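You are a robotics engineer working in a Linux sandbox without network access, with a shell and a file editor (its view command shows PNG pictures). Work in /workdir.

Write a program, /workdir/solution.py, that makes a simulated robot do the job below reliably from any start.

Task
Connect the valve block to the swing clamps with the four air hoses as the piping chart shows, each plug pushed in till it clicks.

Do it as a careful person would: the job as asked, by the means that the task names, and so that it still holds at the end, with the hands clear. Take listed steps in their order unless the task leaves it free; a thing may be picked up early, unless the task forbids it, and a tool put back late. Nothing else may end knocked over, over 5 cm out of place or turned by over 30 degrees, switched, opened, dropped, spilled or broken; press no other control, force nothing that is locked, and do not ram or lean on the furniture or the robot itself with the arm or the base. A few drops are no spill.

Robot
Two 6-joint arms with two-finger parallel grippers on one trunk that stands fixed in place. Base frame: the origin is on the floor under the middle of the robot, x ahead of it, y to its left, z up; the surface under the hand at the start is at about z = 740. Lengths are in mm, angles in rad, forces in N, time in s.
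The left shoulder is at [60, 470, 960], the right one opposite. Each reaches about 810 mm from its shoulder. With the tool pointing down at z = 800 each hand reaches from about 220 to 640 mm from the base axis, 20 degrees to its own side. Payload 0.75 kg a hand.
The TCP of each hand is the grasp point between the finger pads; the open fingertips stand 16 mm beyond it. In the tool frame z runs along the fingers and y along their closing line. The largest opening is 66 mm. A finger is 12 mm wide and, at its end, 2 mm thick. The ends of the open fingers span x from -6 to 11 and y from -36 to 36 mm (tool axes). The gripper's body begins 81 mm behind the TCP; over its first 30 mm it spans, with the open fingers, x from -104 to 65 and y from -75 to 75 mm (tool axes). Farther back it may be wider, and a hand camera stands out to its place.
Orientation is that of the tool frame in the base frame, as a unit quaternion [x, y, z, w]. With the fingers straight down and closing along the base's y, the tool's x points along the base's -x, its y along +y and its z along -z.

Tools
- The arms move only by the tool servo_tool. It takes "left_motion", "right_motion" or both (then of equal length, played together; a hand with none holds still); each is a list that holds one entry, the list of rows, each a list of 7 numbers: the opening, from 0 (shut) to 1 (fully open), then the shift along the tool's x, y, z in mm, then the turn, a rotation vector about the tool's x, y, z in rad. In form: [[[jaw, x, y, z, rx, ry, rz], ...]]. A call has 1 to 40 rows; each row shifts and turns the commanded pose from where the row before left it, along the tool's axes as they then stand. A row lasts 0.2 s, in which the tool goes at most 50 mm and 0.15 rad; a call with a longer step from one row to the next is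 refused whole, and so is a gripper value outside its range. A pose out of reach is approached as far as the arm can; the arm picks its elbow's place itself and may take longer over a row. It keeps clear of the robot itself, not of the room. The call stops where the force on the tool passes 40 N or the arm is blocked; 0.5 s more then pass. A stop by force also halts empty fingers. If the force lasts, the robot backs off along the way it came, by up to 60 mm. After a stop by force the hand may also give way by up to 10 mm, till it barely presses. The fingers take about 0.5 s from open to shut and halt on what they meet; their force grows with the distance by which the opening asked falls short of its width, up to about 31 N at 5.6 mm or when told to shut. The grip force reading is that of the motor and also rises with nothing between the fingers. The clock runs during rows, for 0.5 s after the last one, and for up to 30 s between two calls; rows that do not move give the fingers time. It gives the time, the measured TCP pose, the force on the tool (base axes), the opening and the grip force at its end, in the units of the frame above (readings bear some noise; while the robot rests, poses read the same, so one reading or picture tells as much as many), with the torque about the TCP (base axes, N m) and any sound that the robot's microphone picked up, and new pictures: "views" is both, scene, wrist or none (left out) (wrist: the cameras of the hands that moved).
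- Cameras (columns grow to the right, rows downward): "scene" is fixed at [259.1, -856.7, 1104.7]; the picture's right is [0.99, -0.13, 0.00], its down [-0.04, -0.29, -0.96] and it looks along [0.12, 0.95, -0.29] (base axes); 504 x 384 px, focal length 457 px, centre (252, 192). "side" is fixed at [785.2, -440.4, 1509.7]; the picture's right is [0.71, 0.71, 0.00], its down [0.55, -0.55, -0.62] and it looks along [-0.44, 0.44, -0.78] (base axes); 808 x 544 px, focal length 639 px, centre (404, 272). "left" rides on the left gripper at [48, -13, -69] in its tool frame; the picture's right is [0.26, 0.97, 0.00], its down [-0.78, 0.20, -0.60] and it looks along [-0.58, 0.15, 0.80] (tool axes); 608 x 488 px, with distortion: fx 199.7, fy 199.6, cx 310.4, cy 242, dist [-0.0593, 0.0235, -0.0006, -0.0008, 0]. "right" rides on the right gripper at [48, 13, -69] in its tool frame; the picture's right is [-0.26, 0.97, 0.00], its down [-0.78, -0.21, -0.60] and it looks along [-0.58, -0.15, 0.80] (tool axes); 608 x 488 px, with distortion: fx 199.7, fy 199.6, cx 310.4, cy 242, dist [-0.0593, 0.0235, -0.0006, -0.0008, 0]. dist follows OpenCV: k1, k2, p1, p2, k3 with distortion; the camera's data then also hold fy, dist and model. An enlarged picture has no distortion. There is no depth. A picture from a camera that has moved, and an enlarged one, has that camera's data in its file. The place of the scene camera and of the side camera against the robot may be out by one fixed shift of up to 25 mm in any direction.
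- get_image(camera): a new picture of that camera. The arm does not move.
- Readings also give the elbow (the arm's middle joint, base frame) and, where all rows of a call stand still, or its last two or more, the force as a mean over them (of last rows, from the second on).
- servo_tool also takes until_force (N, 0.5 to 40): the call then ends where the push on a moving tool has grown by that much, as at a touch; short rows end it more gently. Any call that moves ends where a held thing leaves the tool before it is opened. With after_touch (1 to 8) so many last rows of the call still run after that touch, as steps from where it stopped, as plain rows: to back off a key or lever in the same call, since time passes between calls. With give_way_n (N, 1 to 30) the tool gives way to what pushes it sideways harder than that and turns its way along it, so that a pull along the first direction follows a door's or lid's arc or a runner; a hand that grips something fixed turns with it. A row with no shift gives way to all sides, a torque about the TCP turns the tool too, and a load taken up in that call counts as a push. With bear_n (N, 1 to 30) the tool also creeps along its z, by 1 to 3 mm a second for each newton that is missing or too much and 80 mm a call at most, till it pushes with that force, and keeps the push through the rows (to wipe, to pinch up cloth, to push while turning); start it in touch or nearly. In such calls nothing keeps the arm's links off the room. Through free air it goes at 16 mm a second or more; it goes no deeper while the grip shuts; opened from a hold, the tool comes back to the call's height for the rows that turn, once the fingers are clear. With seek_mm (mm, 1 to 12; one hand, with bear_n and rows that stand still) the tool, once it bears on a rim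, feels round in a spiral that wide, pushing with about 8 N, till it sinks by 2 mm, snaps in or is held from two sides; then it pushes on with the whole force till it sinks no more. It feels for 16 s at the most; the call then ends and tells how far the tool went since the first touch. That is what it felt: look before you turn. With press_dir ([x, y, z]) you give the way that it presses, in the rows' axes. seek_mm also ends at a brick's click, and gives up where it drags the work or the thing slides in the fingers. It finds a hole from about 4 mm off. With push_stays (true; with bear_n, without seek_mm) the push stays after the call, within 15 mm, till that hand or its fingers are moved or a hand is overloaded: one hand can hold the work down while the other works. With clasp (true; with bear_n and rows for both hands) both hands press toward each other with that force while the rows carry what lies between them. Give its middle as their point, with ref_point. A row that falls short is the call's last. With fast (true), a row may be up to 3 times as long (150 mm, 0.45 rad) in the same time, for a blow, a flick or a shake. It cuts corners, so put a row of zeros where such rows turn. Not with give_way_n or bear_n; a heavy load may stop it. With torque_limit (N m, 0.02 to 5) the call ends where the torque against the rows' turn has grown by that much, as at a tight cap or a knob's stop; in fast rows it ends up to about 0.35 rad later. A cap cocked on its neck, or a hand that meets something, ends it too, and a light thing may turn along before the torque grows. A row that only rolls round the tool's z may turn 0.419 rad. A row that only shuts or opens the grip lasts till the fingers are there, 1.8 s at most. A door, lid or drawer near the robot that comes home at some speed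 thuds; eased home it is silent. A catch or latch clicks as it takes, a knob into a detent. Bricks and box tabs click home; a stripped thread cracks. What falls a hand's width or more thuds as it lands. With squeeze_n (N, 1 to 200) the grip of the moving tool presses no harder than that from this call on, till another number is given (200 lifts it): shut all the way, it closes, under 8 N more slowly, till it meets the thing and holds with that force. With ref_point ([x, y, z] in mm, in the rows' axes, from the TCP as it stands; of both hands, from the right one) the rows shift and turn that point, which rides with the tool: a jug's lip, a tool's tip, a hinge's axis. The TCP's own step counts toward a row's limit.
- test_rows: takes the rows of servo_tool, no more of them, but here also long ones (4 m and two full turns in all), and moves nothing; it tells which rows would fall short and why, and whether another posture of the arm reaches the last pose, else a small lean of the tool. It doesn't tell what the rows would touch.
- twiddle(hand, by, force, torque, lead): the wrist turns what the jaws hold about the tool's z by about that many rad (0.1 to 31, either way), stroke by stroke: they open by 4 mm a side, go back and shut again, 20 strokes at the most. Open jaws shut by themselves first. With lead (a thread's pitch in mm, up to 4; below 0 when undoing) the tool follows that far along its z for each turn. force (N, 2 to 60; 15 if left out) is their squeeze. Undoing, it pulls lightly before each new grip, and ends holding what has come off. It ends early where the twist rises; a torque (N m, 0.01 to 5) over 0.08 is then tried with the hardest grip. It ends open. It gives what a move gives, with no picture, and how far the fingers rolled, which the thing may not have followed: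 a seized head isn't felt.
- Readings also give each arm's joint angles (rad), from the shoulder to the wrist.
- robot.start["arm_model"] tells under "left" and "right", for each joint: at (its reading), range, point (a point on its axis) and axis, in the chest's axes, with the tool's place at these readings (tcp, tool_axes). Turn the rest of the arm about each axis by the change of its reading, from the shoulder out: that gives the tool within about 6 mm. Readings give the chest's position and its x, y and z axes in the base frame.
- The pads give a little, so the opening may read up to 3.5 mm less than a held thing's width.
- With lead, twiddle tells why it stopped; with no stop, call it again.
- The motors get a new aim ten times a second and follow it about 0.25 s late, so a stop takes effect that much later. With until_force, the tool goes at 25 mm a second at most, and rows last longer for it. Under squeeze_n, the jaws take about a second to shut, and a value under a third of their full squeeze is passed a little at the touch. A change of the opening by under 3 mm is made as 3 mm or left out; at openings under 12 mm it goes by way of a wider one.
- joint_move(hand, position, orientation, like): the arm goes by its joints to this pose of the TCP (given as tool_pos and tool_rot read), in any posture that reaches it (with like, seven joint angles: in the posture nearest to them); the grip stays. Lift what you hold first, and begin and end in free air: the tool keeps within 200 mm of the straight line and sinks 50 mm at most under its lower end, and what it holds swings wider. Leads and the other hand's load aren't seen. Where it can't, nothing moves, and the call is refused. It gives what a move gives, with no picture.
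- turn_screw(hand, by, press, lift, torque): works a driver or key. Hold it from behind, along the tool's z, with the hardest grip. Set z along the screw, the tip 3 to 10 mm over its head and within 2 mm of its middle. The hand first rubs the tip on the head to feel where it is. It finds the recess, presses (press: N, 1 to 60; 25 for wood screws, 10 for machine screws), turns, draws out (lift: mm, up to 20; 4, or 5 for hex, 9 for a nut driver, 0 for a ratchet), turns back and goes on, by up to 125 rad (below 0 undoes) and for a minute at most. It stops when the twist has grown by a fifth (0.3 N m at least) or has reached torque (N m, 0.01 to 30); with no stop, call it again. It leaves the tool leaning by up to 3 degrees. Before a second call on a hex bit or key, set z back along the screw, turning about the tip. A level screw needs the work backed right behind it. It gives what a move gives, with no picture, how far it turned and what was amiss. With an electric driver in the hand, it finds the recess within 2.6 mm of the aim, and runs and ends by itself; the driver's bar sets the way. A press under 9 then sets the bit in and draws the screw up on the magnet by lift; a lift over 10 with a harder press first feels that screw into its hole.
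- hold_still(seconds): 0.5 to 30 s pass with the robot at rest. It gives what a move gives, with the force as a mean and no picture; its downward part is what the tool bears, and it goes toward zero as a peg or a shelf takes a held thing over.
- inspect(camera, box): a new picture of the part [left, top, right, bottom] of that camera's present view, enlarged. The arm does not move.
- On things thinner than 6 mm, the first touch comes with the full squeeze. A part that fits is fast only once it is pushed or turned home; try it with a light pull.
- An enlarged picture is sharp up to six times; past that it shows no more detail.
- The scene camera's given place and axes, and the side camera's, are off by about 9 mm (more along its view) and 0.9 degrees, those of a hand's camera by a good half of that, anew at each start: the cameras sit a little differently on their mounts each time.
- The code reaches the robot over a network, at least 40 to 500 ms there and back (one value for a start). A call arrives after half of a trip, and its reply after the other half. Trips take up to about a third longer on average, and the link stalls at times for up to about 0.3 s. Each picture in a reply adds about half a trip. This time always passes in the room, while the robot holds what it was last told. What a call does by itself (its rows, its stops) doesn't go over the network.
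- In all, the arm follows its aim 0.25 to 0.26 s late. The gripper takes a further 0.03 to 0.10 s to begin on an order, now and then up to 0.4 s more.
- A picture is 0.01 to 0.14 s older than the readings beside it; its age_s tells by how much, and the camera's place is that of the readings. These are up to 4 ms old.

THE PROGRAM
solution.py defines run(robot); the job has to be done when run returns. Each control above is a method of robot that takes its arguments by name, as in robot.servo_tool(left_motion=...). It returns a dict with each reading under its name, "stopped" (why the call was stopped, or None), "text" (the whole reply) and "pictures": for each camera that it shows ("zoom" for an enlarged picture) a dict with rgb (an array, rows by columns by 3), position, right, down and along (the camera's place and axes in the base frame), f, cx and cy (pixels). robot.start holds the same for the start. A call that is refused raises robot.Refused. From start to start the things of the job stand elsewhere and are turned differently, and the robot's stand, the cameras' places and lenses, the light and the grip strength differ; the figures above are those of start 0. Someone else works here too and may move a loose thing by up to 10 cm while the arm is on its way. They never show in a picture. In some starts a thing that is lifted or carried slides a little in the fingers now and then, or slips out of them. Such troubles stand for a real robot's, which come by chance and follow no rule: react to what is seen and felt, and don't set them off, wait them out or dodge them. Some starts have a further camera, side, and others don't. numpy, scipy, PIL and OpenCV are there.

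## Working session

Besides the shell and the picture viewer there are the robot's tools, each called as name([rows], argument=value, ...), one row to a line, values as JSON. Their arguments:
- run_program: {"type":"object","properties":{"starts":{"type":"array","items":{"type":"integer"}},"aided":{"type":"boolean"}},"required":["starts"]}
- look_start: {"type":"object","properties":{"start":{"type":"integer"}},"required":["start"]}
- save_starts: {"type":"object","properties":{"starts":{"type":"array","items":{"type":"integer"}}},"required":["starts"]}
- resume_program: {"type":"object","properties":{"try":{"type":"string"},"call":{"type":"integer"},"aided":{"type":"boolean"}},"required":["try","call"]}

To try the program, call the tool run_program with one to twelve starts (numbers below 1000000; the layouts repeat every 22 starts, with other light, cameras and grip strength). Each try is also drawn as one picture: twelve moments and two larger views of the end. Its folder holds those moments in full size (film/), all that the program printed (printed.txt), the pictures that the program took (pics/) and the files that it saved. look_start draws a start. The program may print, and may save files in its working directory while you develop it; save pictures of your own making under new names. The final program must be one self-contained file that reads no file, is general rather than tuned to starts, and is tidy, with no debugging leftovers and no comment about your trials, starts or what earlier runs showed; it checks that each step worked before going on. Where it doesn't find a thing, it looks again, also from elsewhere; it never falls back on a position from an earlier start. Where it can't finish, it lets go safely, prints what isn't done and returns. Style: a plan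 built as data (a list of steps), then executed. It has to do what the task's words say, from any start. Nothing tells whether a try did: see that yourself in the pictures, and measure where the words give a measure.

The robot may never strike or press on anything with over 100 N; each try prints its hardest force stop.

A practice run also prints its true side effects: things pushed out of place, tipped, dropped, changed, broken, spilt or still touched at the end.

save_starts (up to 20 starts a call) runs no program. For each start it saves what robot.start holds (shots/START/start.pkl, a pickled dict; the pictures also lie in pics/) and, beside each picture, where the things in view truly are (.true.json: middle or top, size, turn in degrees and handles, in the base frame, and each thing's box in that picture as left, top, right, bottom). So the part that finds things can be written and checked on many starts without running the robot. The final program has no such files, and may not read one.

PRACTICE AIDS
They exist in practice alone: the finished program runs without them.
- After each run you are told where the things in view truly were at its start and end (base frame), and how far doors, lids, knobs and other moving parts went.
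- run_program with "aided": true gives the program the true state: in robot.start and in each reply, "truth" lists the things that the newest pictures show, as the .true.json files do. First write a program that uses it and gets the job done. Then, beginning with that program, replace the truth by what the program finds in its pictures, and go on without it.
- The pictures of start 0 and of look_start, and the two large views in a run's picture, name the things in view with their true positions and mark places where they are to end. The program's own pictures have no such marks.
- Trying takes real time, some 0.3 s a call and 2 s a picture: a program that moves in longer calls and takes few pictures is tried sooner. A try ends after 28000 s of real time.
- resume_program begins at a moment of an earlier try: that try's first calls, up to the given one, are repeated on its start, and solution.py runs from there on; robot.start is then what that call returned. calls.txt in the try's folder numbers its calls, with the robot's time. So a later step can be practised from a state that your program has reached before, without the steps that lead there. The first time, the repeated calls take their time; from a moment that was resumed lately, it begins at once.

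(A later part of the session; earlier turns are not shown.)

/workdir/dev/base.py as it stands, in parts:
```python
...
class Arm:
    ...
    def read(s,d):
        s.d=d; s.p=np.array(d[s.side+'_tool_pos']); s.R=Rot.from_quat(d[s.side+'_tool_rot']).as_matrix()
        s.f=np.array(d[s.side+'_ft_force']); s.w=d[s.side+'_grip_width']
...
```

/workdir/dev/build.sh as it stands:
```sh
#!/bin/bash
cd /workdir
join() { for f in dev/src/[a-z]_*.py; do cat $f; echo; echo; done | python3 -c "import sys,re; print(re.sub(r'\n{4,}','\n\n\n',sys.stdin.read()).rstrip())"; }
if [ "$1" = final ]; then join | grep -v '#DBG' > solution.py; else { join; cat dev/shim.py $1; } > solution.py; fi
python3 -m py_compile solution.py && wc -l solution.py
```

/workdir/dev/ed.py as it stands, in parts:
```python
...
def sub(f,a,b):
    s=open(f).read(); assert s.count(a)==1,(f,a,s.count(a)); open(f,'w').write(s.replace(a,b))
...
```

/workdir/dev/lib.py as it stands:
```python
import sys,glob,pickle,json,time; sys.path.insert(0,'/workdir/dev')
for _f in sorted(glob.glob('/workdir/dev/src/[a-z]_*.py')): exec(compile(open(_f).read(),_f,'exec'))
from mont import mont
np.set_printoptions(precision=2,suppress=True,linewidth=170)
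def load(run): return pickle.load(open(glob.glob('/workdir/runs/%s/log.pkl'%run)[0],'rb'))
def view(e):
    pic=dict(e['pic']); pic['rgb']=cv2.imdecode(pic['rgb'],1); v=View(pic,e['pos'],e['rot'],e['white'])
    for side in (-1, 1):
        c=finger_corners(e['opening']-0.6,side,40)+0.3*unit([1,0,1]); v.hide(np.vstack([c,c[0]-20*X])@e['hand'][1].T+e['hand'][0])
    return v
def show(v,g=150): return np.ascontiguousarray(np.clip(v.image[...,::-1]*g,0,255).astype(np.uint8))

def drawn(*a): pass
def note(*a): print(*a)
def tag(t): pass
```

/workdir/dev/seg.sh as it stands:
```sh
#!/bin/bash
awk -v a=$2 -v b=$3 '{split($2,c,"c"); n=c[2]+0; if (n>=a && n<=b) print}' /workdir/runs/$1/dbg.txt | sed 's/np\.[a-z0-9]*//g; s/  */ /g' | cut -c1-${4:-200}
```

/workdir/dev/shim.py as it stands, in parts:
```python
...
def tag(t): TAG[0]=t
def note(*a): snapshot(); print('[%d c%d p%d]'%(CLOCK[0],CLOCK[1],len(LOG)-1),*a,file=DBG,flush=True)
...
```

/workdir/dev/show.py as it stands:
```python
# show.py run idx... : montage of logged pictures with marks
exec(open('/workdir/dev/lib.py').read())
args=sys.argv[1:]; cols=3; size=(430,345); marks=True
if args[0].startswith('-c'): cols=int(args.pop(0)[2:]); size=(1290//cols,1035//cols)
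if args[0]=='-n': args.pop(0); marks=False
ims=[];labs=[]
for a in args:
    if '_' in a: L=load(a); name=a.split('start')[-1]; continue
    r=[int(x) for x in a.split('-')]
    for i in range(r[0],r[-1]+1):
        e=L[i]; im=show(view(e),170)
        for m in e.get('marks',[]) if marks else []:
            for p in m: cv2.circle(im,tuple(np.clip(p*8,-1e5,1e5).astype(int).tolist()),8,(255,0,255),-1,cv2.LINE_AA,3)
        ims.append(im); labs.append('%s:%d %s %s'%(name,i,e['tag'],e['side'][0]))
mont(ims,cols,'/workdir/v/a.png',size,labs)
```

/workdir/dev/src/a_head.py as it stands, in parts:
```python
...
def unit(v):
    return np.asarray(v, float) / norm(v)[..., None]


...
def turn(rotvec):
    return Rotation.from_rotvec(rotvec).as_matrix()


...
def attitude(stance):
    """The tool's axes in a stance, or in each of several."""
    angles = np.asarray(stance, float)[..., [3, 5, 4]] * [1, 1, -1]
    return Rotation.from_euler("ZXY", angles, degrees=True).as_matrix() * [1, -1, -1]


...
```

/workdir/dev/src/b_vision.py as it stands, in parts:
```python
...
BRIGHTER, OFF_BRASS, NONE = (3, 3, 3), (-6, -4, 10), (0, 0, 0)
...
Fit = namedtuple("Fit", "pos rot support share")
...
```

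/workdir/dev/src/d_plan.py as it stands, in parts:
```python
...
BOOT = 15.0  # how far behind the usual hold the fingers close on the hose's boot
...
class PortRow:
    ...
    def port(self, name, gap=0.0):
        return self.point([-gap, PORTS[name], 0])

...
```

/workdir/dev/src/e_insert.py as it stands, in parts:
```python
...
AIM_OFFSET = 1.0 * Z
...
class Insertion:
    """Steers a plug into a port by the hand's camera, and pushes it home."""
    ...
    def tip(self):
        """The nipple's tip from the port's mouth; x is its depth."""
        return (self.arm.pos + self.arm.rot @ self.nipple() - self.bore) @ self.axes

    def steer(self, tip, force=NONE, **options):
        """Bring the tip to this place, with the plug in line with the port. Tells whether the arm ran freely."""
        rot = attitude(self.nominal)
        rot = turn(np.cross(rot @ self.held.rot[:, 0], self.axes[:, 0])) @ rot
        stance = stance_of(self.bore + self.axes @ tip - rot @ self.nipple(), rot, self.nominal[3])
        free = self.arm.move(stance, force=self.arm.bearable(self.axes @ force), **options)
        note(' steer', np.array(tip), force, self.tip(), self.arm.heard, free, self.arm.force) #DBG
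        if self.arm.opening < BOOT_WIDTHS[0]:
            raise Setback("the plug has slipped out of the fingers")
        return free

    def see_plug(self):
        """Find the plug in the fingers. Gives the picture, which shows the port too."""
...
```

```bash
cd /workdir; dev/seg.sh 032_start10 185 242 260; echo; dev/seg.sh 032_start9 125 170 260; echo; dev/seg.sh 032_start8 215 258 260
```

```text
[299 c185 p45] held [15.9 0.3 3.2] pitch 25.3 yaw 0.1 share 0.95 w 14.3 [-39.5 4.2 -1.1]
[299 c185 p45] bore [441. -79.2 782.9] [-0.2 -0.6 -1.3] share 0.91
[302 c186 p45] steer [-22. -0. -0.] (0, 0, 0) [-22.7 -0.6 -1.1] True [-4.7 8.5 2.2]
[302 c187 p46] held [15.9 0.2 3.1] pitch 25.1 yaw 0.0 share 0.98 w 14.3 [-22.7 -0.5 -1. ]
[302 c187 p46] bore [441.1 -79.6 782.4] [ 0.1 -0.5 -0.5] share 0.76
[304 c188 p46] steer [-8. -0. -0.] (0, 0, 0) [-10.1 -0.9 -0.1] True [-5. 9.3 1.7]
[304 c189 p47] held [16. 0.2 3.1] pitch 24.9 yaw -0.1 share 0.98 w 14.3 [-10. -0.8 0. ]
[304 c189 p47] bore [440.7 -79.8 782.1] [-0.4 -0.2 -0.3] share 0.66
[306 c190 p47] steer [-6. -0. -0.] (0, 0, 0) [-4.8 -1. 1.1] True [-2.4 3. 1.3]
[306 c191 p48] held [16. 0.2 3. ] pitch 25.0 yaw -0.1 share 0.97 w 14.3 [-4.8 -1. 1.1]
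[306 c191 p48] bore [440.8 -79.7 782.1] [0. 0.1 0. ] share 0.68
[309 c192 p48] steer [-3.5 0. 0. ] (0, 0, 0) [-3.3 -0.3 0.6] True [-2.8 3. 2.1]
[310 c193 p48] steer [-1 0 0] (0, 0, 0) [-1.8 0.2 -0.1] True [-4.6 9.5 1.5]
[313 c194 p48] steer [2.5 0. 0. ] [3. 0. 0.] [4.1 1. 0.3] True [-6.6 5.5 2.3]
[317 c195 p48] steer [5 0 0] [7. 0. 0.] [7.9 1.3 0.4] True [-9.8 6.8 2.1]
[317 c195 p48] in 5 [7.9 1.3 0.4]
[319 c196 p48] steer [8.9 1.3 0.4] (13, 0, -1) [9.8 2. 0. ] True [-18.7 7.8 2.8]
[319 c196 p48] push (13, 0, -1)
[321 c197 p48] steer [10.8 2. 0. ] (18, 0, -2) [11. 1.6 -0.5] True [-23. 12.2 3.3]
[321 c197 p48] push (18, 0, -2)
[322 c198 p48] steer [12. 1.6 -0.5] (20, 0, -2) [11.4 1.7 -0.5] True [-24.8 14.1 2.7]
[322 c198 p48] push (20, 0, -2)
[323 c199 p48] steer [12.4 1.7 -0.5] (21, 0, -2) [14.3 1.4 -0.8] True [-21.9 10.6 1.3]
[323 c199 p48] push (21, 0, -2)
[326 c200 p48] steer [14.3 1.4 -0.8] [2. 0. 0.] [13.7 -0. -0.9] True [-4.3 5. 2.1]
[326 c201 p49] held [13.6 -0.1 0.6] pitch 22.8 yaw -0.7 share 0.85 w 14.3 [10.5 1. 0.6]
[337 c208 p49] press right 0.0 Grasp(heading=1.3802977746262535, pitch=30.0, roll=0.0) Find(pos=array([408.7, -79.4, 785.1]), heading=1.3802977746262535, colour=None, score=1.0) [428.2 -78.9 780.6 1.4 30. 0. ]
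[345 c211 p49] steer [ 7.5 0. 28. ] (0, 0, 0) [ 9.2 0.3 29.2] True [1.3 1.8 2.4]
[345 c212 p50] behind [ 0.6 4.2 -0.6] share 0.80
[347 c213 p50] steer [ 7.5 0. 12. ] (0, 0, 0) [ 8.5 -2.8 11.5] True [-2.9 -6.2 1.8]
[347 c214 p51] behind [-0.2 -0.1 0.3] share 0.83
[349 c215 p51] steer [7.5 0. 0. ] (0, 0, 0) [ 8.4 -0.6 -0. ] True [-2.5 -5.6 1.5]
[349 c216 p52] behind [-0.1 -0.4 1.8] share 0.87
[352 c217 p52] steer [7.5 0. 0. ] (0, 0, 0) [ 7.2 0.4 -0.3] True [ 0.3 0.8 -4.8]
[354 c218 p52] width 9.9
[356 c219 p52] steer [ 8.2 0.6 -0. ] (10, 0, 0) [7.4 1.9 0. ] True [-9.6 3.8 0.2]
[356 c219 p52] push (10, 0, 0)
[358 c220 p52] steer [8.4 1.9 0. ] (18, 0, -2) [ 7.7 3. -0.2] True [-23.1 -7.2 3.1]
[358 c220 p52] push (18, 0, -2)
[359 c221 p52] steer [ 8.7 3. -0.2] (22, 0, -2) [10.5 3. 0.6] True [-27.8 -10.2 2.1]
[359 c221 p52] push (22, 0, -2)
[360 c222 p52] steer [11.5 3. 0.6] (25, 0, -2) [10.9 3.7 -0. ] True [-33.3 -15.6 1.3]
[360 c222 p52] push (25, 0, -2)
[362 c223 p52] steer [11.9 3.7 -0. ] (27, -3, -2) [11. 3.8 -0.3] True [-33.3 -14.9 2.5]
[362 c223 p52] push (27, -3, -2)
[363 c224 p52] steer [12. 3.8 -0.3] (27, 3, -2) [11.1 3.9 -0.3] True [-32.6 -13.5 4.5]
[363 c224 p52] push (27, 3, -2)
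[364 c225 p52] steer [12.1 3.9 -0.3] (28, 0, 1) [11.1 3.7 -0.6] True [-32.6 -13.4 1.1]
[364 c225 p52] push (28, 0, 1)
[366 c226 p52] steer [12.1 3.7 -0.6] (29, 0, -5) [11.3 3.7 -0.5] True [-31.8 -13.6 7.8]
[366 c226 p52] push (29, 0, -5)
[368 c227 p52] !! stopped in row 3 (right hand): the force on the tool passed its limit at 40 N (the readings are from after the stop); the commanded pose is now the measured one None
[368 c227 p52] steer [12.3 3.7 -0.5] (31, 0, -2) [11.1 1. -0.2] False [-1.6 -5.3 3.3]
[368 c227 p52] push (31, 0, -2)
[369 c228 p52] steer [11.1 1. -0.2] [2. 0. 0.] [11.1 1.1 -0.4] True [-1.5 2. -0.1]
[371 c229 p52] steer [ 9.1 1.1 -0.4] [-6. -0. -0.] [ 8.7 0.4 -0. ] True [5.7 0.3 0.1]
[373 c230 p52] steer [ 8.7 0.4 -0. ] (0, 0, 0) [ 8.7 1. -0.6] True [ 0.2 3.1 -0.5]
[379 c234 p53] DONE 4
[387 c240 p54] over [('1', array([420.3, 184. ]), 80, 0.98), ('2', array([294.3, 38. ]), 92, 0.94)]
[387 c240 p54] ===== 2 blue
[387 c242 p54] transfer left 4.5 Grasp(heading=92, pitch=20, roll=0) Find(pos=array([294.3, 38. , 747. ]), heading=92, colour='blue', score=0.9419211) [426.3 1.1 780.6 1.4 20. 0. ]

[181 c125 p33] steer [-3.5 0. 0. ] (0, 0, 0) [-4. -1.8 0.6] True [-2.6 5.6 1.7]
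[182 c126 p33] steer [-1 0 0] (0, 0, 0) [-0.8 0.4 -0. ] True [-3. 3.1 1.8]
[185 c127 p33] steer [2.5 0. 0. ] [3. 0. 0.] [3. 0.7 0.2] True [-6.9 5.7 1.2]
[187 c128 p33] steer [5 0 0] [7. 0. 0.] [4.8 0.9 0. ] True [-10.7 5.6 2.1]
[187 c128 p33] in 5 [4.8 0.9 0. ]
[189 c129 p33] steer [5.8 0.9 0. ] (13, 0, -1) [ 9. 0.7 -0.2] True [-10.6 -2. 1.3]
[189 c129 p33] push (13, 0, -1)
[190 c130 p33] steer [10. 0.7 -0.2] (18, 0, -2) [12. 0.3 0.1] True [-22.1 5.1 2.8]
[190 c130 p33] push (18, 0, -2)
[192 c131 p33] steer [13. 0.3 0.1] (20, 0, -2) [12.3 0.3 -0.1] True [-26.8 8.3 4.4]
[192 c131 p33] push (20, 0, -2)
[193 c132 p33] steer [13.3 0.3 -0.1] (21, 0, -2) [12.3 0.1 -0.1] True [-27.4 9.6 5.8]
[193 c132 p33] push (21, 0, -2)
[194 c133 p33] steer [13.3 0.1 -0.1] (22, 0, -3) [12.4 0.1 -0.1] True [-29.9 10.7 4.6]
[194 c133 p33] push (22, 0, -3)
[195 c134 p33] steer [13.4 0.1 -0.1] (22, 0, -1) [12.5 0.1 -0.1] True [-26. 5.6 5.1]
[195 c134 p33] push (22, 0, -1)
[198 c135 p33] steer [12.5 0.1 -0.1] [2. 0. 0.] [12. 0.5 0.6] True [-3.8 4.1 5.4]
[198 c136 p34] held [12.9 0.5 5.5] pitch 29.4 yaw -0.0 share 0.82 w 12.6 [10.3 -0.3 1.3]
[204 c141 p34] press left 0.0 Grasp(heading=-0.3649871419764156, pitch=30.0, roll=0.0) Find(pos=array([406.9, 83.5, 784.2]), heading=-0.3649871419764156, colour=None, score=1.0) [426.4 83.4 779.7 -0.4 30. 0. ]
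[210 c144 p34] steer [ 7.5 0. 28. ] (0, 0, 0) [ 6. -3.4 28. ] True [ 1.5 -0.1 2.6]
[210 c145 p35] behind [ 2.3 -1. -0.3] share 1.00
[213 c146 p35] steer [ 7.5 0. 12. ] (0, 0, 0) [ 7.3 -0.9 12.9] True [-2.8 4.8 1.5]
[213 c147 p36] behind [-0.5 -0.3 0.2] share 0.95
[215 c148 p36] steer [7.5 0. 0. ] (0, 0, 0) [ 7.7 0.9 -0.3] True [1. 0. 2.7]
[215 c149 p37] behind [ 0.2 -0.3 0.2] share 0.95
[217 c150 p37] steer [7.5 0. 0. ] (0, 0, 0) [ 8.1 0.6 -0.2] True [-3.4 6.8 2. ]
[219 c151 p37] width 9.7
[221 c152 p37] steer [ 9.1 0.4 -0.2] (10, 0, 0) [ 8.5 -0.3 -1.2] True [-6.9 -6.3 -4. ]
[221 c152 p37] push (10, 0, 0)
[223 c153 p37] steer [ 9.5 -0.3 -1.2] (18, 0, -2) [ 9.7 -0.5 -1.6] True [-23.8 8.9 2.5]
[223 c153 p37] push (18, 0, -2)
[224 c154 p37] steer [10.7 -0.5 -1.6] (22, 0, -2) [11.4 -0.9 -2.3] True [-28.4 11.3 4.6]
[224 c154 p37] push (22, 0, -2)
[225 c155 p37] steer [12.4 -0.9 -2.3] (25, 0, -2) [11.6 -1.5 -2.7] True [-27.8 5.7 8.1]
[225 c155 p37] push (25, 0, -2)
[227 c156 p37] steer [12.6 -1.5 -2.7] (27, -3, -2) [11.9 -1.7 -2.7] True [-32.4 14.5 6.9]
[227 c156 p37] push (27, -3, -2)
[228 c157 p37] steer [12.9 -1.7 -2.7] (27, 3, -2) [12.1 -1.7 -2.6] True [-33. 16.3 6.1]
[228 c157 p37] push (27, 3, -2)
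[229 c158 p37] !! stopped in row 2 (left hand): the force on the tool passed its limit at 40 N (the readings are from after the stop); the commanded pose is now the measured one None
[229 c158 p37] steer [13.1 -1.7 -2.6] (28, 0, 1) [11.8 -0.9 -1.6] False [-2.4 3.9 3.5]
[229 c158 p37] push (28, 0, 1)
[231 c159 p37] steer [11.8 -0.9 -1.6] [2. 0. 0.] [11.9 -0.6 -1.6] True [-1.5 -1.6 2.8]
[233 c160 p37] steer [ 9.9 -0.6 -1.6] [-6. -0. -0.] [11.4 -0.3 -0.7] True [12.1 -6.3 0.2]
[235 c161 p37] steer [11.4 -0.3 -0.7] (0, 0, 0) [11.5 -0.5 -1. ] True [-1.7 1.6 -0.1]
[240 c165 p38] DONE 1
[244 c169 p39] over [('3', array([303.4, 160.4]), 104, 1.0), ('2', array([363.4, 254.4]), 92, 0.95)]
[244 c169 p39] ===== 3 yellow

[301 c215 p54] held [15.1 0.5 4.9] pitch 22.9 yaw 0.2 share 0.89 w 12.6 [-6.6 -1.6 -1.4]
[301 c215 p54] bore [445.3 52.4 783.3] [ 0.5 -0.3 -0.7] share 0.90
[304 c216 p54] steer [-3.5 0. 0. ] (0, 0, 0) [-3.9 -1.7 1.8] True [ 2.8 -4.1 0. ]
[306 c217 p54] steer [-1 0 0] (0, 0, 0) [-1.1 -0.2 -0.3] True [-4.9 7. 2.1]
[308 c218 p54] steer [2.5 0. 0. ] [3. 0. 0.] [ 1.3 0.4 -0.7] True [-8.2 7.5 -0.7]
[311 c219 p54] steer [5 0 0] [7. 0. 0.] [ 4.7 0.1 -1.6] True [-12.5 7.7 0.5]
[311 c219 p54] in 5 [ 4.7 0.1 -1.6]
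[312 c220 p54] steer [ 5.7 0.1 -1.6] (13, 0, -1) [ 7.8 0.4 -1.1] True [-14.1 5.2 1.7]
[312 c220 p54] push (13, 0, -1)
[314 c221 p54] steer [ 8.8 0.4 -1.1] (18, 0, -2) [ 9.1 0.1 -1.4] True [-22.9 7.8 2.4]
[314 c221 p54] push (18, 0, -2)
[315 c222 p54] steer [10.1 0.1 -1.4] (20, 0, -2) [ 9.6 0.2 -1.4] True [-27.1 9.4 3.2]
[315 c222 p54] push (20, 0, -2)
[316 c223 p54] steer [10.6 0.2 -1.4] (21, 0, -2) [10.4 -0.2 -1.3] True [-24.5 4.1 5. ]
[316 c223 p54] push (21, 0, -2)
[318 c224 p54] steer [11.4 -0.2 -1.3] (22, 0, -3) [10.6 -0.3 -1.4] True [-27.4 8.3 4.3]
[318 c224 p54] push (22, 0, -3)
[319 c225 p54] steer [11.6 -0.3 -1.4] (22, 0, -1) [10.6 -0.2 -1.4] True [-26.9 9.7 2.4]
[319 c225 p54] push (22, 0, -1)
[322 c226 p54] !! None snap
[322 c226 p54] steer [10.6 -0.2 -1.4] [2. 0. 0.] [15. 0.4 0.3] snap True [ 2.5 -6.5 1.8]
[322 c227 p55] held [14.9 0.7 3.8] pitch 23.2 yaw 0.5 share 0.80 w 12.5 [14.3 0.2 1.1]
[327 c232 p55] press left 0.0 Grasp(heading=0.3752074912341834, pitch=30.0, roll=0.0) Find(pos=array([413.3, 53.6, 785.8]), heading=0.3752074912341834, colour=None, score=1.0) [432.8 53.7 781.3 0.4 30. 0. ]
[333 c235 p55] steer [ 7.5 0. 28. ] (0, 0, 0) [ 7. 0.2 27.4] True [ 1.6 -1.2 2.9]
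[333 c236 p56] behind [ 5.5 -1.4 -1.4] share 0.77
[335 c237 p56] steer [ 7.5 0. 12. ] (0, 0, 0) [ 6.4 1.3 10.5] True [-3.3 6.1 1.7]
[335 c238 p57] behind [ 0.4 -0.2 -0.9] share 0.87
[337 c239 p57] steer [7.5 0. 0. ] (0, 0, 0) [7.9 0.4 0.4] True [-4.5 6.8 3.3]
[337 c240 p58] behind [-0.3 -0.2 0.4] share 0.83
[339 c241 p58] steer [7.5 0. 0. ] (0, 0, 0) [ 7.8 -0.1 -0.8] True [-2. 5.8 2.8]
[341 c242 p58] width 9.5
[343 c243 p58] steer [ 8.7 0.2 -0.8] (10, 0, 0) [ 7.9 0.6 -1.2] True [-10.2 -2.8 -2.3]
[343 c243 p58] push (10, 0, 0)
[345 c244 p58] steer [ 8.9 0.6 -1.2] (18, 0, -2) [ 8. 1.3 -1.2] True [-17.8 -1.3 -1.5]
[345 c244 p58] push (18, 0, -2)
[346 c245 p58] steer [ 9. 1.3 -1.2] (22, 0, -2) [ 9.6 0.9 -1.1] True [-19.9 -4.3 -1.5]
[346 c245 p58] push (22, 0, -2)
[347 c246 p58] steer [10.6 0.9 -1.1] (25, 0, -2) [ 9.7 0.7 -1.1] True [-30.5 12. 4. ]
[347 c246 p58] push (25, 0, -2)
[349 c247 p58] !! stopped in row 3 (left hand): the force on the tool passed its limit at 40 N (the readings are from after the stop); the commanded pose is now the measured one None
[349 c247 p58] steer [10.7 0.7 -1.1] (27, -3, -2) [ 9.4 0.6 -1.3] False [-0.1 -0.2 0.3]
[349 c247 p58] push (27, -3, -2)
[350 c248 p58] steer [ 9.4 0.6 -1.3] [2. 0. 0.] [ 9.6 0.4 -1.4] True [ 1.7 -6.2 -0.2]
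[352 c249 p58] steer [ 7.6 0.4 -1.4] [-6. -0. -0.] [ 9. 1.1 -1.2] True [10. -4.4 -2.9]
[354 c250 p58] steer [ 9. 1.1 -1.2] (0, 0, 0) [ 9.1 1. -1.4] True [-1.9 5.7 2. ]
[359 c254 p59] DONE 3
```

```bash
cd /workdir; python3 dev/show.py -c3 032_start10 48 49 50 52 53 032_start9 33 34 35 38; cat dev/push.py
```

```text
import sys,re,glob,numpy as np
num=lambda s:[float(x) for x in re.findall(r'-?\d+\.?\d*',s)]
def pushes(pref):
  for d in sorted(glob.glob('/workdir/runs/%s*'%pref),key=lambda s:int(s.split('start')[-1])):
    L=open(d+'/dbg.txt').read().split('\n'); cur=None
    for i,l in enumerate(L):
        if '=====' in l: port=l.split('===== ')[1][0]
        if '] transfer' in l: side=l.split('transfer ')[1][0]; roll=num(l.split('[')[-1])[-1]
        if '] held' in l: held=l.split('pitch')[1].split('share')[0]; w=num(l.split(' w ')[1])[0]
        if '] in 5' in l: cur=dict(run=d.split('/')[-1],port=port,side=side,roll=roll,held=num(held),w=w,rows=[],call=int(re.search(r'c(\d+)',l)[1]),t5=num(l.split('in 5')[1]))
        if '] push' in l:
            p=L[i-1]; g=re.findall(r'[\[(](.*?)[\])]',p); cur['rows'].append((num(g[2]),num(g[3]),num(g[4]),'snap' in p))
            if '] push' not in L[i+2] and '] push' not in L[i+3]: yield cur
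if __name__=='__main__':
  for pref in sys.argv[1:]:
    for c in pushes(pref):
        print(c['run'][2:].replace('_start','s'),c['port'],c['side'],'r%.0f'%c['roll'],'w%.0f'%c['w'],'|'.join('%.0f %.1f %.1f %.1f (%.0f %.0f %.0f)%s'%(r[0][0],*r[1],*r[2],'*'*r[3]) for r in c['rows']).replace(' 0.',' .').replace('-0.','-.'))
```

View /workdir/v/a.png

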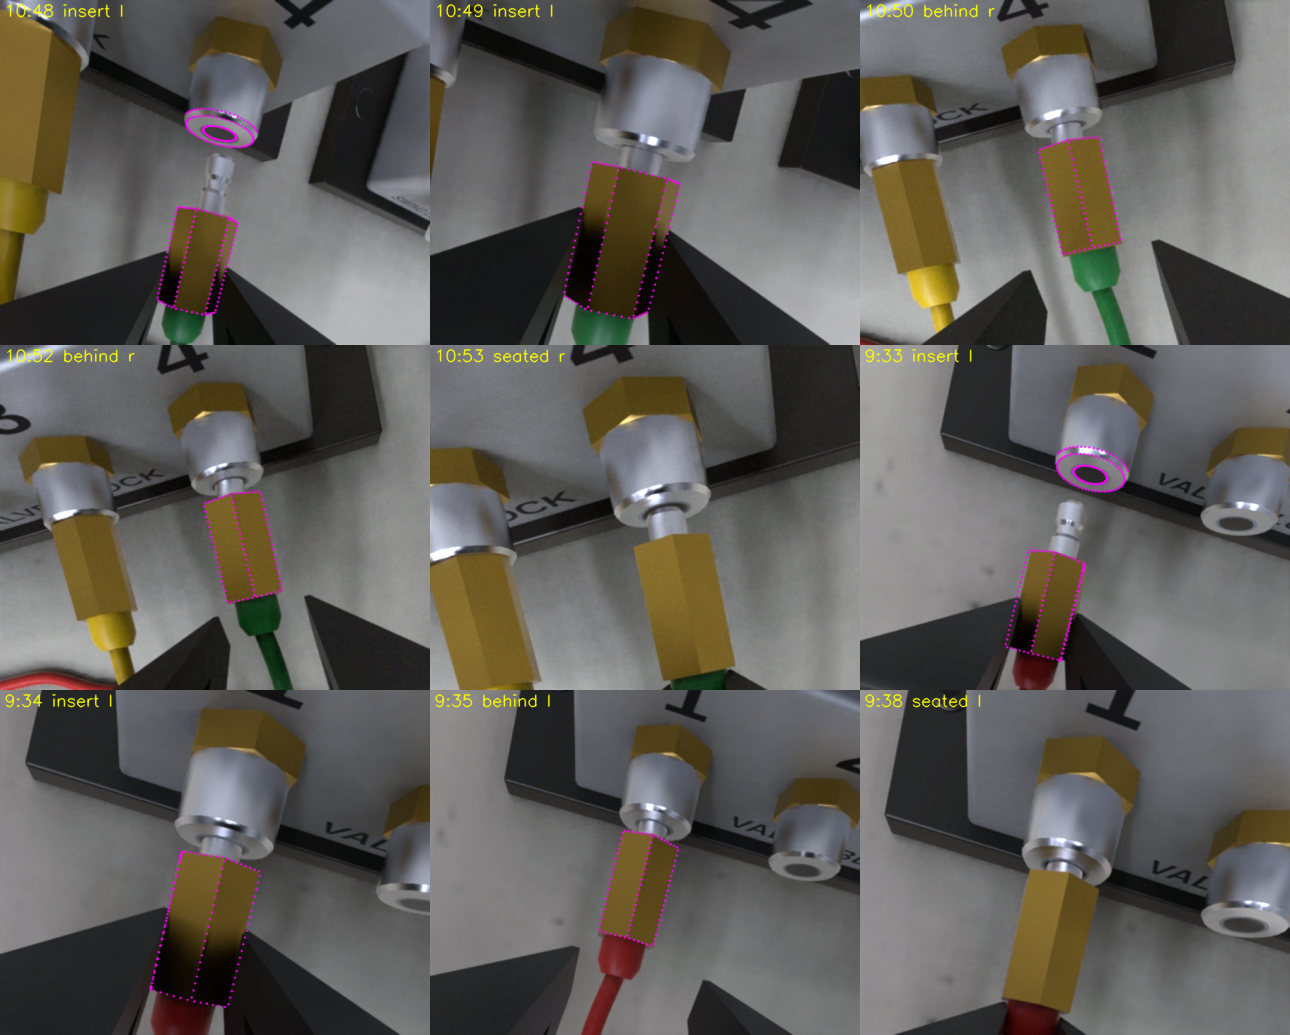

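```bash
cd /workdir; python3 dev/push.py 032 | cut -c1-250; cat dev/x2.py; cat dev/ed.py
```

```text
2s4 3 l r-10 w14 13 8.6 1.1 -.7 (-16 3 2)|18 9.9 1.0 -.7 (-22 7 3)|20 10.4 .9 -.7 (-26 10 4)|21 11.0 .7 -1.0 (-30 16 4)|22 11.3 .8 -1.1 (-29 14 7)|22 17.8 1.3 1.3 (-25 10 2)*
2s4 4 l r-10 w14 13 9.4 .7 .4 (-13 1 2)|18 10.1 .5 .4 (-25 14 3)|20 14.7 .5 .4 (-24 12 -1)*
2s4 2 l r0 w14 13 9.3 .3 -.0 (-15 3 0)|18 13.8 .3 .1 (-17 4 0)*
2s4 1 l r0 w14 13 9.6 .2 .4 (-19 5 3)|18 11.1 .3 -.3 (-25 7 3)|20 15.3 .6 .1 (-24 4 3)*
2s4 A r r0 w14 13 8.7 -.2 .4 (-14 -1 -2)|18 10.3 .3 .0 (-23 -4 0)|20 15.0 .3 -.1 (-23 -4 -1)*
2s4 B r r0 w14 13 8.1 -.0 .6 (-13 -2 -1)|18 9.9 .1 .5 (-22 -3 1)|20 10.5 .4 .4 (-26 -4 2)|21 14.3 .3 .5 (-22 -1 0)*
2s4 D r r-10 w14 13 9.2 -.3 1.4 (-16 -3 1)|18 11.5 -.5 1.9 (-24 -4 1)|20 15.5 -.2 2.0 (-23 -2 0)*
2s4 C r r-10 w14 13 9.4 .5 .9 (-15 -2 1)|18 11.1 .5 .7 (-22 -5 4)|20 14.9 .4 1.1 (-26 -4 0)*
2s6 4 l r-20 w14 13 9.5 1.4 -.2 (-21 10 2)|18 10.5 1.3 -.3 (-24 7 3)|20 15.1 1.7 .5 (-24 7 -0)*
2s6 1 l r0 w14 13 8.7 .5 .4 (-17 4 -1)|18 10.1 .6 .2 (-23 4 1)|20 14.7 .9 .2 (-20 3 -1)*
2s6 3 l r0 w14 13 9.0 .6 .0 (-18 9 1)|18 10.2 .7 -.2 (-22 5 3)|20 14.7 .8 -.0 (-21 6 0)*
2s6 2 l r0 w14 13 8.9 .3 .4 (-16 4 1)|18 10.3 .8 .3 (-26 8 3)|20 14.7 .7 .3 (-25 7 1)*
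2s6 A r r0 w14 13 9.2 .5 .3 (-18 -4 -0)|18 10.4 .7 -.0 (-22 -4 1)|20 14.6 .9 .4 (-23 -5 -0)*
2s6 B r r0 w13 13 9.9 .6 .6 (-20 -6 2)|18 14.4 .9 .5 (-22 -2 1)*
2s6 D r r-10 w14 13 8.8 .7 .7 (-15 -3 -1)|18 10.4 .8 .5 (-24 -4 1)|20 14.6 1.0 1.5 (-21 -4 -1)*
2s6 C r r-10 w14 13 9.4 .6 .0 (-14 -2 0)|18 14.8 .4 .2 (-19 -2 -0)*
2s7 4 l r0 w14 13 9.4 .2 -.3 (-18 6 -0)|18 10.6 -.1 -.5 (-23 9 2)|20 15.3 -.2 -.6 (-22 4 0)*
2s7 3 l r0 w14 13 9.9 -.8 -.2 (-21 8 3)|18 11.4 -.6 -.4 (-25 8 5)|20 15.9 -.6 -.8 (-23 6 3)*
2s7 1 l r0 w13 13 8.5 .1 .7 (-17 5 -0)|18 9.6 -.1 .5 (-22 5 3)|20 10.6 -.3 .5 (-29 8 3)|21 10.9 -.3 .3 (-29 6 6)|22 11.4 -.4 .1 (-26 0 6)|22 16.1 -.1 1.8 (-26 4 1)*
2s7 2 l r0 w14 13 9.5 .1 .2 (-17 5 1)|18 11.0 -.1 .2 (-26 7 3)|20 15.6 .1 .6 (-22 5 0)*
2s7 A r r0 w14 13 9.2 -1.1 -.0 (-14 -3 1)|18 10.8 -1.0 -.5 (-24 -6 3)|20 15.4 -1.4 -.1 (-18 -0 -1)*
2s7 B r r0 w14 13 9.0 -.4 .0 (-13 1 1)|18 10.6 -.3 .0 (-24 -6 3)|20 14.9 -.5 .3 (-18 3 1)*
2s7 C r r0 w14 13 8.9 -.4 .4 (-15 -1 -2)|18 10.4 -.4 .1 (-22 -6 2)|20 15.2 -.5 .8 (-24 -3 1)*
2s7 D r r-10 w14 13 9.3 -.3 -.4 (-17 -2 1)|18 10.7 -.5 -.2 (-23 -3 4)|20 15.2 -.6 .1 (-24 -2 0)*
2s8 4 l r0 w14 13 9.1 .5 1.0 (-15 4 -1)|18 10.2 .4 .9 (-21 7 2)|20 10.9 .2 .8 (-26 12 2)|21 12.9 .3 .9 (-20 8 -2)|22 15.5 .4 .3 (-25 12 2)*
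2s8 1 l r0 w14 13 9.2 .4 1.1 (-13 1 2)|18 10.5 .4 .9 (-23 7 2)|20 14.5 .7 1.2 (-23 4 2)*
2s8 2 l r0 w12 13 8.9 -.2 .2 (-14 2 -1)|18 10.5 -.1 .1 (-21 3 1)|20 15.0 .1 .1 (-22 2 1)*
2s8 3 l r0 w13 13 7.8 .4 -1.1 (-14 5 2)|18 9.1 .1 -1.4 (-23 8 2)|20 9.6 .2 -1.4 (-27 9 3)|21 10.4 -.2 -1.3 (-24 4 5)|22 10.6 -.3 -1.4 (-27 8 4)|22 10.6 -.2 -1.4 (-27 10 2)
2s8 3 l r0 w13 13 7.8 .4 -1.1 (-14 5 2)|18 9.1 .1 -1.4 (-23 8 2)|20 9.6 .2 -1.4 (-27 9 3)|21 10.4 -.2 -1.3 (-24 4 5)|22 10.6 -.3 -1.4 (-27 8 4)|22 10.6 -.2 -1.4 (-27 10 2)|10 7.9 .6 -1.2 (-10 -3 -2)|18 8.0 1.3 -1.2 (-18 -1 -2)|22 9.6 .9 -1.1 (-20 -4 
2s8 A r r0 w14 13 9.1 -.2 .7 (-14 -3 -0)|18 10.8 -.2 .5 (-23 -8 4)|20 15.0 .0 .6 (-23 -5 2)*
2s8 B r r0 w14 13 9.3 -.7 1.0 (-14 -3 -0)|18 10.6 -.2 .9 (-22 -6 2)|20 14.3 -.5 .9 (-18 -0 -2)*
2s8 D r r-10 w14 13 8.2 -.2 1.0 (-12 -1 -1)|18 10.0 -.2 1.0 (-20 -4 1)|20 14.2 -.1 1.4 (-20 -3 -2)*
2s8 C r r0 w14 13 9.2 -.2 .8 (-16 -4 0)|18 14.2 -.4 .7 (-17 -2 -3)*
2s9 4 l r-10 w14 13 10.2 .1 -.3 (-16 2 4)|18 11.3 -.6 -1.3 (-27 14 2)|20 15.7 -.3 -1.3 (-22 8 2)*
2s9 1 l r0 w14 13 9.0 .7 -.2 (-11 -2 1)|18 12.0 .3 .1 (-22 5 3)|20 12.3 .3 -.1 (-27 8 4)|21 12.3 .1 -.1 (-27 10 6)|22 12.4 .1 -.1 (-30 11 5)|22 12.5 .1 -.1 (-26 6 5)
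2s9 1 l r0 w14 13 9.0 .7 -.2 (-11 -2 1)|18 12.0 .3 .1 (-22 5 3)|20 12.3 .3 -.1 (-27 8 4)|21 12.3 .1 -.1 (-27 10 6)|22 12.4 .1 -.1 (-30 11 5)|22 12.5 .1 -.1 (-26 6 5)|10 8.5 -.3 -1.2 (-7 -6 -4)|18 9.7 -.5 -1.6 (-24 9 2)|22 11.4 -.9 -2.3 (-28 11 5)|25 
2s9 3 l r0 w14 13 10.3 .5 -.4 (-20 11 3)|18 11.2 .3 -.5 (-22 6 5)|20 16.0 .3 -.8 (-25 14 3)*
2s9 2 l r0 w14 13 9.7 -.2 .0 (-15 4 1)|18 10.8 -.5 -.3 (-24 9 3)|20 16.0 -.4 -.4 (-24 10 2)*
2s9 B r r0 w14 13 9.9 -.5 .7 (-18 -3 2)|18 11.3 -.5 .3 (-23 -4 4)|20 15.1 -.8 1.4 (-19 -1 2)*
2s9 A r r0 w14 13 8.8 -.5 .4 (-13 -2 -2)|18 10.3 -.9 .4 (-20 -4 1)|20 14.9 -.8 .6 (-19 1 -0)*
2s9 C r r-10 w14 13 8.9 -.2 1.8 (-14 -2 -3)|18 10.4 -.2 1.7 (-21 -3 0)|20 11.0 -.3 1.7 (-22 0 3)|21 14.5 -.3 2.5 (-16 2 -2)*
2s9 D r r-20 w14 13 7.8 .1 1.3 (-11 -0 -2)|18 9.7 -.1 1.2 (-18 -2 -1)|20 10.3 .0 1.4 (-21 -1 2)|21 10.6 -.1 1.4 (-24 -4 1)|22 14.7 .0 1.8 (-22 -3 0)*
2s10 3 l r-10 w14 13 9.3 2.0 -.6 (-15 2 0)|18 10.7 2.2 -.5 (-21 7 3)|20 15.3 2.3 -.0 (-23 10 -0)*
2s10 4 l r-20 w14 13 9.8 2.0 .0 (-19 8 3)|18 11.0 1.6 -.5 (-23 12 3)|20 11.4 1.7 -.5 (-25 14 3)|21 14.3 1.4 -.8 (-22 11 1)
2s10 4 l r-20 w14 13 9.8 2.0 .0 (-19 8 3)|18 11.0 1.6 -.5 (-23 12 3)|20 11.4 1.7 -.5 (-25 14 3)|21 14.3 1.4 -.8 (-22 11 1)|10 7.4 1.9 .0 (-10 4 0)|18 7.7 3.0 -.2 (-23 -7 3)|22 10.5 3.0 .6 (-28 -10 2)|25 10.9 3.7 -.0 (-33 -16 1)|27 11.0 3.8 -.3 (-33 -
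2s10 2 l r0 w14 13 9.2 1.2 -.3 (-16 7 1)|18 11.1 1.5 -.6 (-25 10 4)|20 16.2 1.9 -.8 (-23 10 2)*
2s10 1 l r0 w14 13 9.2 1.7 .7 (-8 -8 -5)|18 10.7 2.1 .5 (-21 4 3)|20 15.1 2.3 .5 (-21 3 -0)*
2s10 A r r0 w14 13 9.1 .5 .6 (-15 -2 -1)|18 10.7 .6 .3 (-22 -6 2)|20 14.9 .7 .8 (-20 -4 1)*
2s10 B r r0 w14 13 9.4 .5 .9 (-18 -5 -0)|18 10.9 .6 .8 (-24 -5 4)|20 14.8 .5 2.0 (-26 -6 2)*
2s10 D r r-30 w14 13 8.5 1.3 .7 (-13 -5 1)|18 9.8 1.5 .4 (-22 -4 2)|20 10.7 1.6 .4 (-26 -5 4)|21 11.9 1.8 .4 (-29 -6 2)|22 16.4 1.6 .5 (-17 -3 -1)*
2s10 C r r-20 w13 13 9.0 .9 1.1 (-12 -2 -1)|18 10.3 1.6 .8 (-21 -3 1)|20 10.8 1.6 .7 (-26 -6 2)|21 13.0 1.7 .7 (-21 -6 -1)|22 14.8 1.6 .9 (-23 -6 1)*
def EXPERIMENT(job):
    arm=job.arms[1]; job.use(arm); arm.go(np.array([400,-100,900,-40,20,0.]))
    for o in [(0,30,0),(0,45,0),(0,15,0),(-80,20,0)]:
        out=[]
        for y in (-100,-300):
          for x in (330,300,270,240):
            lo,hi=735,927; why=''
            for _ in range(5):
                z=(lo+hi)/2
                path=trace([arm.stance,np.r_[420,y,z,o],np.r_[x,y,z,o]],200)
                rows=arm.rows_through(map(arm.pose,arm.readings_for(path)),1000.,3.)
                t=arm.robot.test_rows(**{arm.side+'_motion':[rows]})['text']
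                if 'every row is in reach' in t: hi=z
                else: lo=z; why=t
            P=np.r_[x,y,hi]+HAND_POINTS@attitude(np.r_[0,0,0,o]).T; P=P[P[:,0]<165]
            out.append((x,y,round(hi),len(P) and round(P[:,2].min()),why and ('R' if 'robot' in why else 'J')))
        print(o,out)
A,B,C,D,I,F=['/workdir/dev/src/'+n+'.py' for n in ('a_head','b_vision','c_arm','d_plan','e_insert','f_job')]
def sub(f,a,b):
    s=open(f).read(); assert s.count(a)==1,(f,a,s.count(a)); open(f,'w').write(s.replace(a,b))
def between(f,a,b,new):
    s=open(f).read(); assert s.count(a)==1,(f,a,s.count(a)); i=s.index(a); j=s.index(b,i+1) if b else len(s); open(f,'w').write(s[:i]+new+s[j:])
```

```bash
cd /workdir; cat > /tmp/e.py <<'EOF'
exec(open('/workdir/dev/ed.py').read())
sub(I,'''    def steer(self, tip, force=NONE, **options):
        """Bring the tip to this place, with the plug in line with the port. Tells whether the arm ran freely."""
        rot = attitude(self.nominal)
        rot = turn(np.cross(rot @ self.held.rot[:, 0], self.axes[:, 0])) @ rot
''','''    def steer(self, tip, force=NONE, tilt=(0, 0), **options):
        """Bring the tip to this place, with the plug in line with the port. Tells whether the arm ran freely."""
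        rot = attitude(self.nominal)
        rot = turn(np.cross(rot @ self.held.rot[:, 0], unit(self.axes @ [1, *np.radians(tilt)]))) @ rot
''')
sub(I,"note(' steer', np.array(tip), force, self.tip()","note(' steer', np.array(tip), force, tilt, self.tip()")
EOF
python3 /tmp/e.py
cat > dev/x3.py <<'EOF'
import json,re
CFG=json.load(open('/workdir/dev/exp.json')); RESUME=(CFG['run'],CFG['call'])
def restore_insertion(job):
    num=lambda s:[float(x) for x in re.findall(r'-?\d+\.?\d*',s)]
    behind=0
    for l in open('/workdir/runs/%s/dbg.txt'%RESUME[0]):
        m=re.match(r'\[(\d+) c(\d+) p(-?\d+)\] (.*)',l)
        if not m or int(m[2])>RESUME[1]: continue
        t=m[4].strip()
        if t.startswith('====='): port=t.split()[1]
        if t.startswith('transfer') or t.startswith('press'):
            arm=job.arms[t.split()[1]=='right']; ins=Insertion(arm,job.row,port,np.array(num(t.split('[')[-1])),BOOT*t.startswith('press'))
        if t.startswith('held'):
            v=num(t); p,y=np.radians(v[3]),np.radians(v[4]); x=unit(np.array([np.cos(p),y,np.sin(p)])); z=unit(np.cross(x,Y))
            ins.held=Fit(np.array(v[:3]),np.c_[x,np.cross(z,x),z],0,0)
        if t.startswith('bore') and 'None' not in t: ins.bore=np.array(num(t)[:3])+AIM_OFFSET
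        if t.startswith('behind'): ins.bore=ins.bore+np.array(num(t)[:3])
    return ins
def EXPERIMENT(job):
    ins=restore_insertion(job); print('tip',ins.tip())
    for s in CFG['steps']:
        free=ins.steer(ins.tip()+X,s[:3],tilt=s[3:] or (0,0),step=8,learn=0)
        print(s,ins.tip(),ins.arm.force,ins.arm.heard,'' if free else 'STOP')
        if ins.arm.heard or not free: break
    else:
        tag('x'); ins.see_plug(); print('true tip',ins.tip(),ins.held.pos)
EOF
cat > dev/exp.sh <<'EOF'
#!/bin/bash
# exp.sh run call steps
echo "{\"run\":\"$1\",\"call\":$2,\"steps\":$3}" > /workdir/dev/exp.json
EOF
chmod +x dev/exp.sh; dev/build.sh dev/x3.py
dev/exp.sh 032_start9 131 '[[21,0,1],[21,0,4],[21,0,0],[21,4,0],[21,-4,0],[21,0,0,0,3],[21,0,0,0,-3],[21,0,0,3,0],[21,0,0,-3,0],[21,0,0]]'
grep -n "" runs/032_start9/calls.txt | sed -n 129,134p | cut -c1-150; grep -n "=====\|push" runs/026_start4/dbg.txt | grep -A12 "===== A" | head -16 | cut -c1-120;  grep -n "=====\|push" runs/026_start6/dbg.txt | grep -A12 "===== A" | head -16 | cut -c1-120
```

```text
1426 solution.py
129:129 189.2 s servo_tool
130:130 190.9 s servo_tool
131:131 192.1 s servo_tool
132:132 193.3 s servo_tool
133:133 194.6 s servo_tool
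134:134 195.8 s servo_tool
210:[328 c277 p68] ===== A blue
238:[361 c305 p76] push (15, 0, 0)
240:[363 c306 p76] push (22, 0, -1)
242:[364 c307 p76] push (23, 0, 3)
244:[365 c308 p76] push (25, 0, -3)
246:[366 c309 p76] push (27, 0, 0)
256:[389 c331 p81] ===== A blue
284:[421 c359 p89] push (15, 0, 0)
286:[422 c360 p89] push (22, 0, -1)
288:[423 c361 p89] push (23, 0, 3)
290:[425 c362 p89] push (25, 0, -3)
292:[426 c363 p89] push (27, 0, 0)
302:[451 c385 p94] ===== A blue
330:[482 c413 p102] push (15, 0, 0)
332:[483 c414 p102] push (22, 0, -1)
334:[484 c415 p102] push (23, 0, 3)
209:[357 c284 p71] ===== A blue
237:[392 c312 p79] push (15, 0, 0)
239:[394 c313 p79] push (22, 0, -1)
241:[395 c314 p79] push (23, 0, 3)
243:[396 c315 p79] push (25, 0, -3)
245:[397 c316 p79] push (27, 0, 0)
252:[415 c329 p81] ===== A blue
280:[447 c357 p89] push (15, 0, 0)
282:[449 c358 p89] push (22, 0, -1)
284:[450 c359 p89] push (23, 0, 3)
286:[451 c360 p89] push (25, 0, -3)
288:[452 c361 p89] push (27, 0, 0)
295:[470 c374 p91] ===== A blue
323:[502 c402 p99] push (15, 0, 0)
325:[504 c403 p99] push (22, 0, -1)
327:[505 c404 p99] push (23, 0, 3)
```

resume_program(try="032_start9", call=131)

```text
start 9: the program ran to its end; ended at 195 s after 2 calls; force stops 0; side effects: air red hose a is still touched; picture: runs/033_start9/film.png
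truly, at the start (base frame, mm): red air hose middle [431.0, -30.0, 743.0]; red hose plug middle [453.0, 215.0, 747.0], turned 49.0 degrees; red hose plug middle [411.0, -274.0, 747.0], turned 29.0 degrees; blue air hose middle [318.0, 19.0, 743.0]; blue hose plug middle [370.0, 252.0, 747.0], turned 22.0 degrees; blue hose plug middle [255.0, -217.0, 747.0], turned 59.0 degrees; yellow air hose middle [364.0, -76.0, 746.0]; yellow hose plug middle [310.0, 159.0, 747.0], turned 24.0 degrees; yellow hose plug middle [338.0, -314.0, 747.0], turned 162.0 degrees; green air hose middle [345.0, -180.0, 744.0]; green hose plug middle [299.0, 59.0, 747.0], turned -83.0 degrees; green hose plug middle [375.0, -419.0, 747.0], turned 163.0 degrees
truly, at the end (base frame, mm): red air hose middle [377.0, -55.0, 753.0]; red hose plug middle [435.0, 85.0, 785.0], turned 89.0 degrees; red hose plug middle [417.0, -283.0, 747.0], turned -17.0 degrees; blue air hose middle [318.0, 19.0, 743.0]; blue hose plug middle [370.0, 252.0, 747.0], turned 12.0 degrees; blue hose plug middle [255.0, -217.0, 747.0], turned -30.0 degrees; yellow air hose middle [354.0, -81.0, 746.0]; yellow hose plug middle [309.0, 159.0, 747.0], turned 13.0 degrees; yellow hose plug middle [337.0, -318.0, 747.0], turned 161.0 degrees; green air hose middle [350.0, -184.0, 752.0]; green hose plug middle [435.0, -35.0, 785.0], turned -85.0 degrees; green hose plug middle [377.0, -414.0, 747.0], turned 175.0 degrees; piping chart middle [724.0, -79.0, 873.0], turned -78.0 degrees
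tip [12.3  0.4 -0.1]
[21, 0, 1] [12.5  0.4 -0.2] [-25.8   7.    2.2]  
[21, 0, 4] [16.5  0.4  0.6] [-19.4  -1.1  -2.5] snap
```

```bash
cd /workdir; dev/exp.sh 032_start10 198 '[[20,0,1],[20,0,4],[20,0,0],[20,4,0],[20,-4,0],[20,0,0,0,3],[20,0,0,0,-3],[20,0,0,3,0],[20,0,0,-3,0],[21,0,0]]'
```

```text
(no output)
```

resume_program(try="032_start10", call=198)

```text
start 10: the program ran to its end; ended at 326 s after 2 calls; force stops 0; side effects: air green hose a is still touched; picture: runs/034_start10/film.png
truly, at the start (base frame, mm): red air hose middle [378.0, -67.0, 743.0]; red hose plug middle [429.0, 173.0, 747.0], turned 42.0 degrees; red hose plug middle [328.0, -307.0, 747.0], turned 22.0 degrees; blue air hose middle [303.0, -212.0, 743.0]; blue hose plug middle [298.0, 33.0, 747.0], turned 25.0 degrees; blue hose plug middle [311.0, -458.0, 747.0], turned 50.0 degrees; yellow air hose middle [422.0, -185.0, 743.0]; yellow hose plug middle [429.0, 61.0, 747.0], turned 47.0 degrees; yellow hose plug middle [420.0, -430.0, 747.0], turned 133.0 degrees; green air hose middle [247.0, -44.0, 743.0]; green hose plug middle [244.0, 201.0, 747.0], turned 153.0 degrees; green hose plug middle [251.0, -290.0, 747.0], turned 155.0 degrees; piping chart middle [705.0, -25.0, 873.0], turned -103.0 degrees
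truly, at the end (base frame, mm): red air hose middle [378.0, -67.0, 743.0]; red hose plug middle [429.0, 173.0, 747.0], turned 54.0 degrees; red hose plug middle [328.0, -307.0, 747.0], turned 57.0 degrees; blue air hose middle [303.0, -212.0, 743.0]; blue hose plug middle [298.0, 33.0, 747.0], turned 27.0 degrees; blue hose plug middle [311.0, -458.0, 747.0], turned 58.0 degrees; yellow air hose middle [327.0, -168.0, 755.0]; yellow hose plug middle [435.0, -45.0, 785.0], turned -89.0 degrees; yellow hose plug middle [422.0, -355.0, 748.0], turned -138.0 degrees; green air hose middle [257.0, -165.0, 755.0]; green hose plug middle [435.0, -85.0, 786.0], turned -102.0 degrees; green hose plug middle [258.0, -356.0, 747.0], turned -139.0 degrees; piping chart middle [705.0, -25.0, 873.0], turned -103.0 degrees; ramp shoe middle [380.0, -760.0, 759.0], turned 90.0 degrees; flat shoe middle [480.0, -760.0, 759.0], turned -86.0 degrees
tip [11.4  1.7 -0.5]
[20, 0, 1] [13.7  1.7 -0.2] [-21.2   8.2  -1.3]  
[20, 0, 4] [18.7  2.9  2.1] [-24.6  14.7  -6.2] snap
```

```bash
cd /workdir; dev/exp.sh 026_start6 312 '[[18,0,0],[20,0,1],[20,0,4],[20,0,0],[20,4,0],[20,-4,0],[20,0,0,0,3],[20,0,0,0,-3],[20,0,0,3,0],[20,0,0,-3,0],[21,0,0]]'
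```

```text
(no output)
```

resume_program(try="026_start6", call=312)

```text
start 6: the program ran to its end; ended at 402 s after 7 calls; force stops 0; side effects: air blue hose b is still touched; picture: runs/035_start6/film.png
truly, at the start (base frame, mm): red air hose middle [494.0, -205.0, 743.0]; red hose plug middle [472.0, 39.0, 747.0], turned 59.0 degrees; red hose plug middle [516.0, -450.0, 747.0], turned 39.0 degrees; blue air hose middle [286.0, -87.0, 743.0]; blue hose plug middle [296.0, 157.0, 747.0], turned 22.0 degrees; blue hose plug middle [280.0, -333.0, 747.0], turned 47.0 degrees; yellow air hose middle [413.0, 28.0, 743.0]; yellow hose plug middle [432.0, 273.0, 747.0], turned 44.0 degrees; yellow hose plug middle [399.0, -217.0, 747.0], turned 130.0 degrees; green air hose middle [347.0, -151.0, 743.0]; green hose plug middle [347.0, 94.0, 747.0], turned 152.0 degrees; green hose plug middle [349.0, -397.0, 747.0], turned 154.0 degrees
truly, at the end (base frame, mm): red air hose middle [376.0, -60.0, 763.0]; red hose plug middle [485.0, 85.0, 785.0], turned -139.0 degrees; red hose plug middle [485.0, -190.0, 785.0], turned 88.0 degrees; blue air hose middle [362.0, -55.0, 767.0]; blue hose plug middle [485.0, 45.0, 785.0], turned -110.0 degrees; blue hose plug middle [485.0, -150.0, 785.0], turned -62.0 degrees; yellow air hose middle [340.0, -72.0, 752.0]; yellow hose plug middle [485.0, 5.0, 785.0], turned 84.0 degrees; yellow hose plug middle [416.0, -237.0, 747.0], turned -134.0 degrees; green air hose middle [339.0, -163.0, 755.0]; green hose plug middle [485.0, -35.0, 785.0], turned -92.0 degrees; green hose plug middle [343.0, -388.0, 747.0], turned -160.0 degrees; piping chart middle [769.0, -116.0, 873.0], turned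 -90.0 degrees
tip [9.5 0.6 1. ]
[18, 0, 0] [10.1  1.   1.1] [-25.9  -7.7  -0.1]  
[20, 0, 1] [10.5  1.4  1.1] [-27.4  -7.7  -1.3]  
[20, 0, 4] [10.8  1.4  1.4] [-28.1  -7.1  -3.7]  
[20, 0, 0] [10.9  1.1  1.6] [-27.5  -5.8   1.4]  
[20, 4, 0] [11.   1.   1.4] [-30.7 -13.8   0.7]  
[20, -4, 0] [11.4  1.   1.4] [-22.1   3.8   2.2]  
[20, 0, 0, 0, 3] [16.1  0.7  2.3] [-17.8   2.4  -1.3] snap
```

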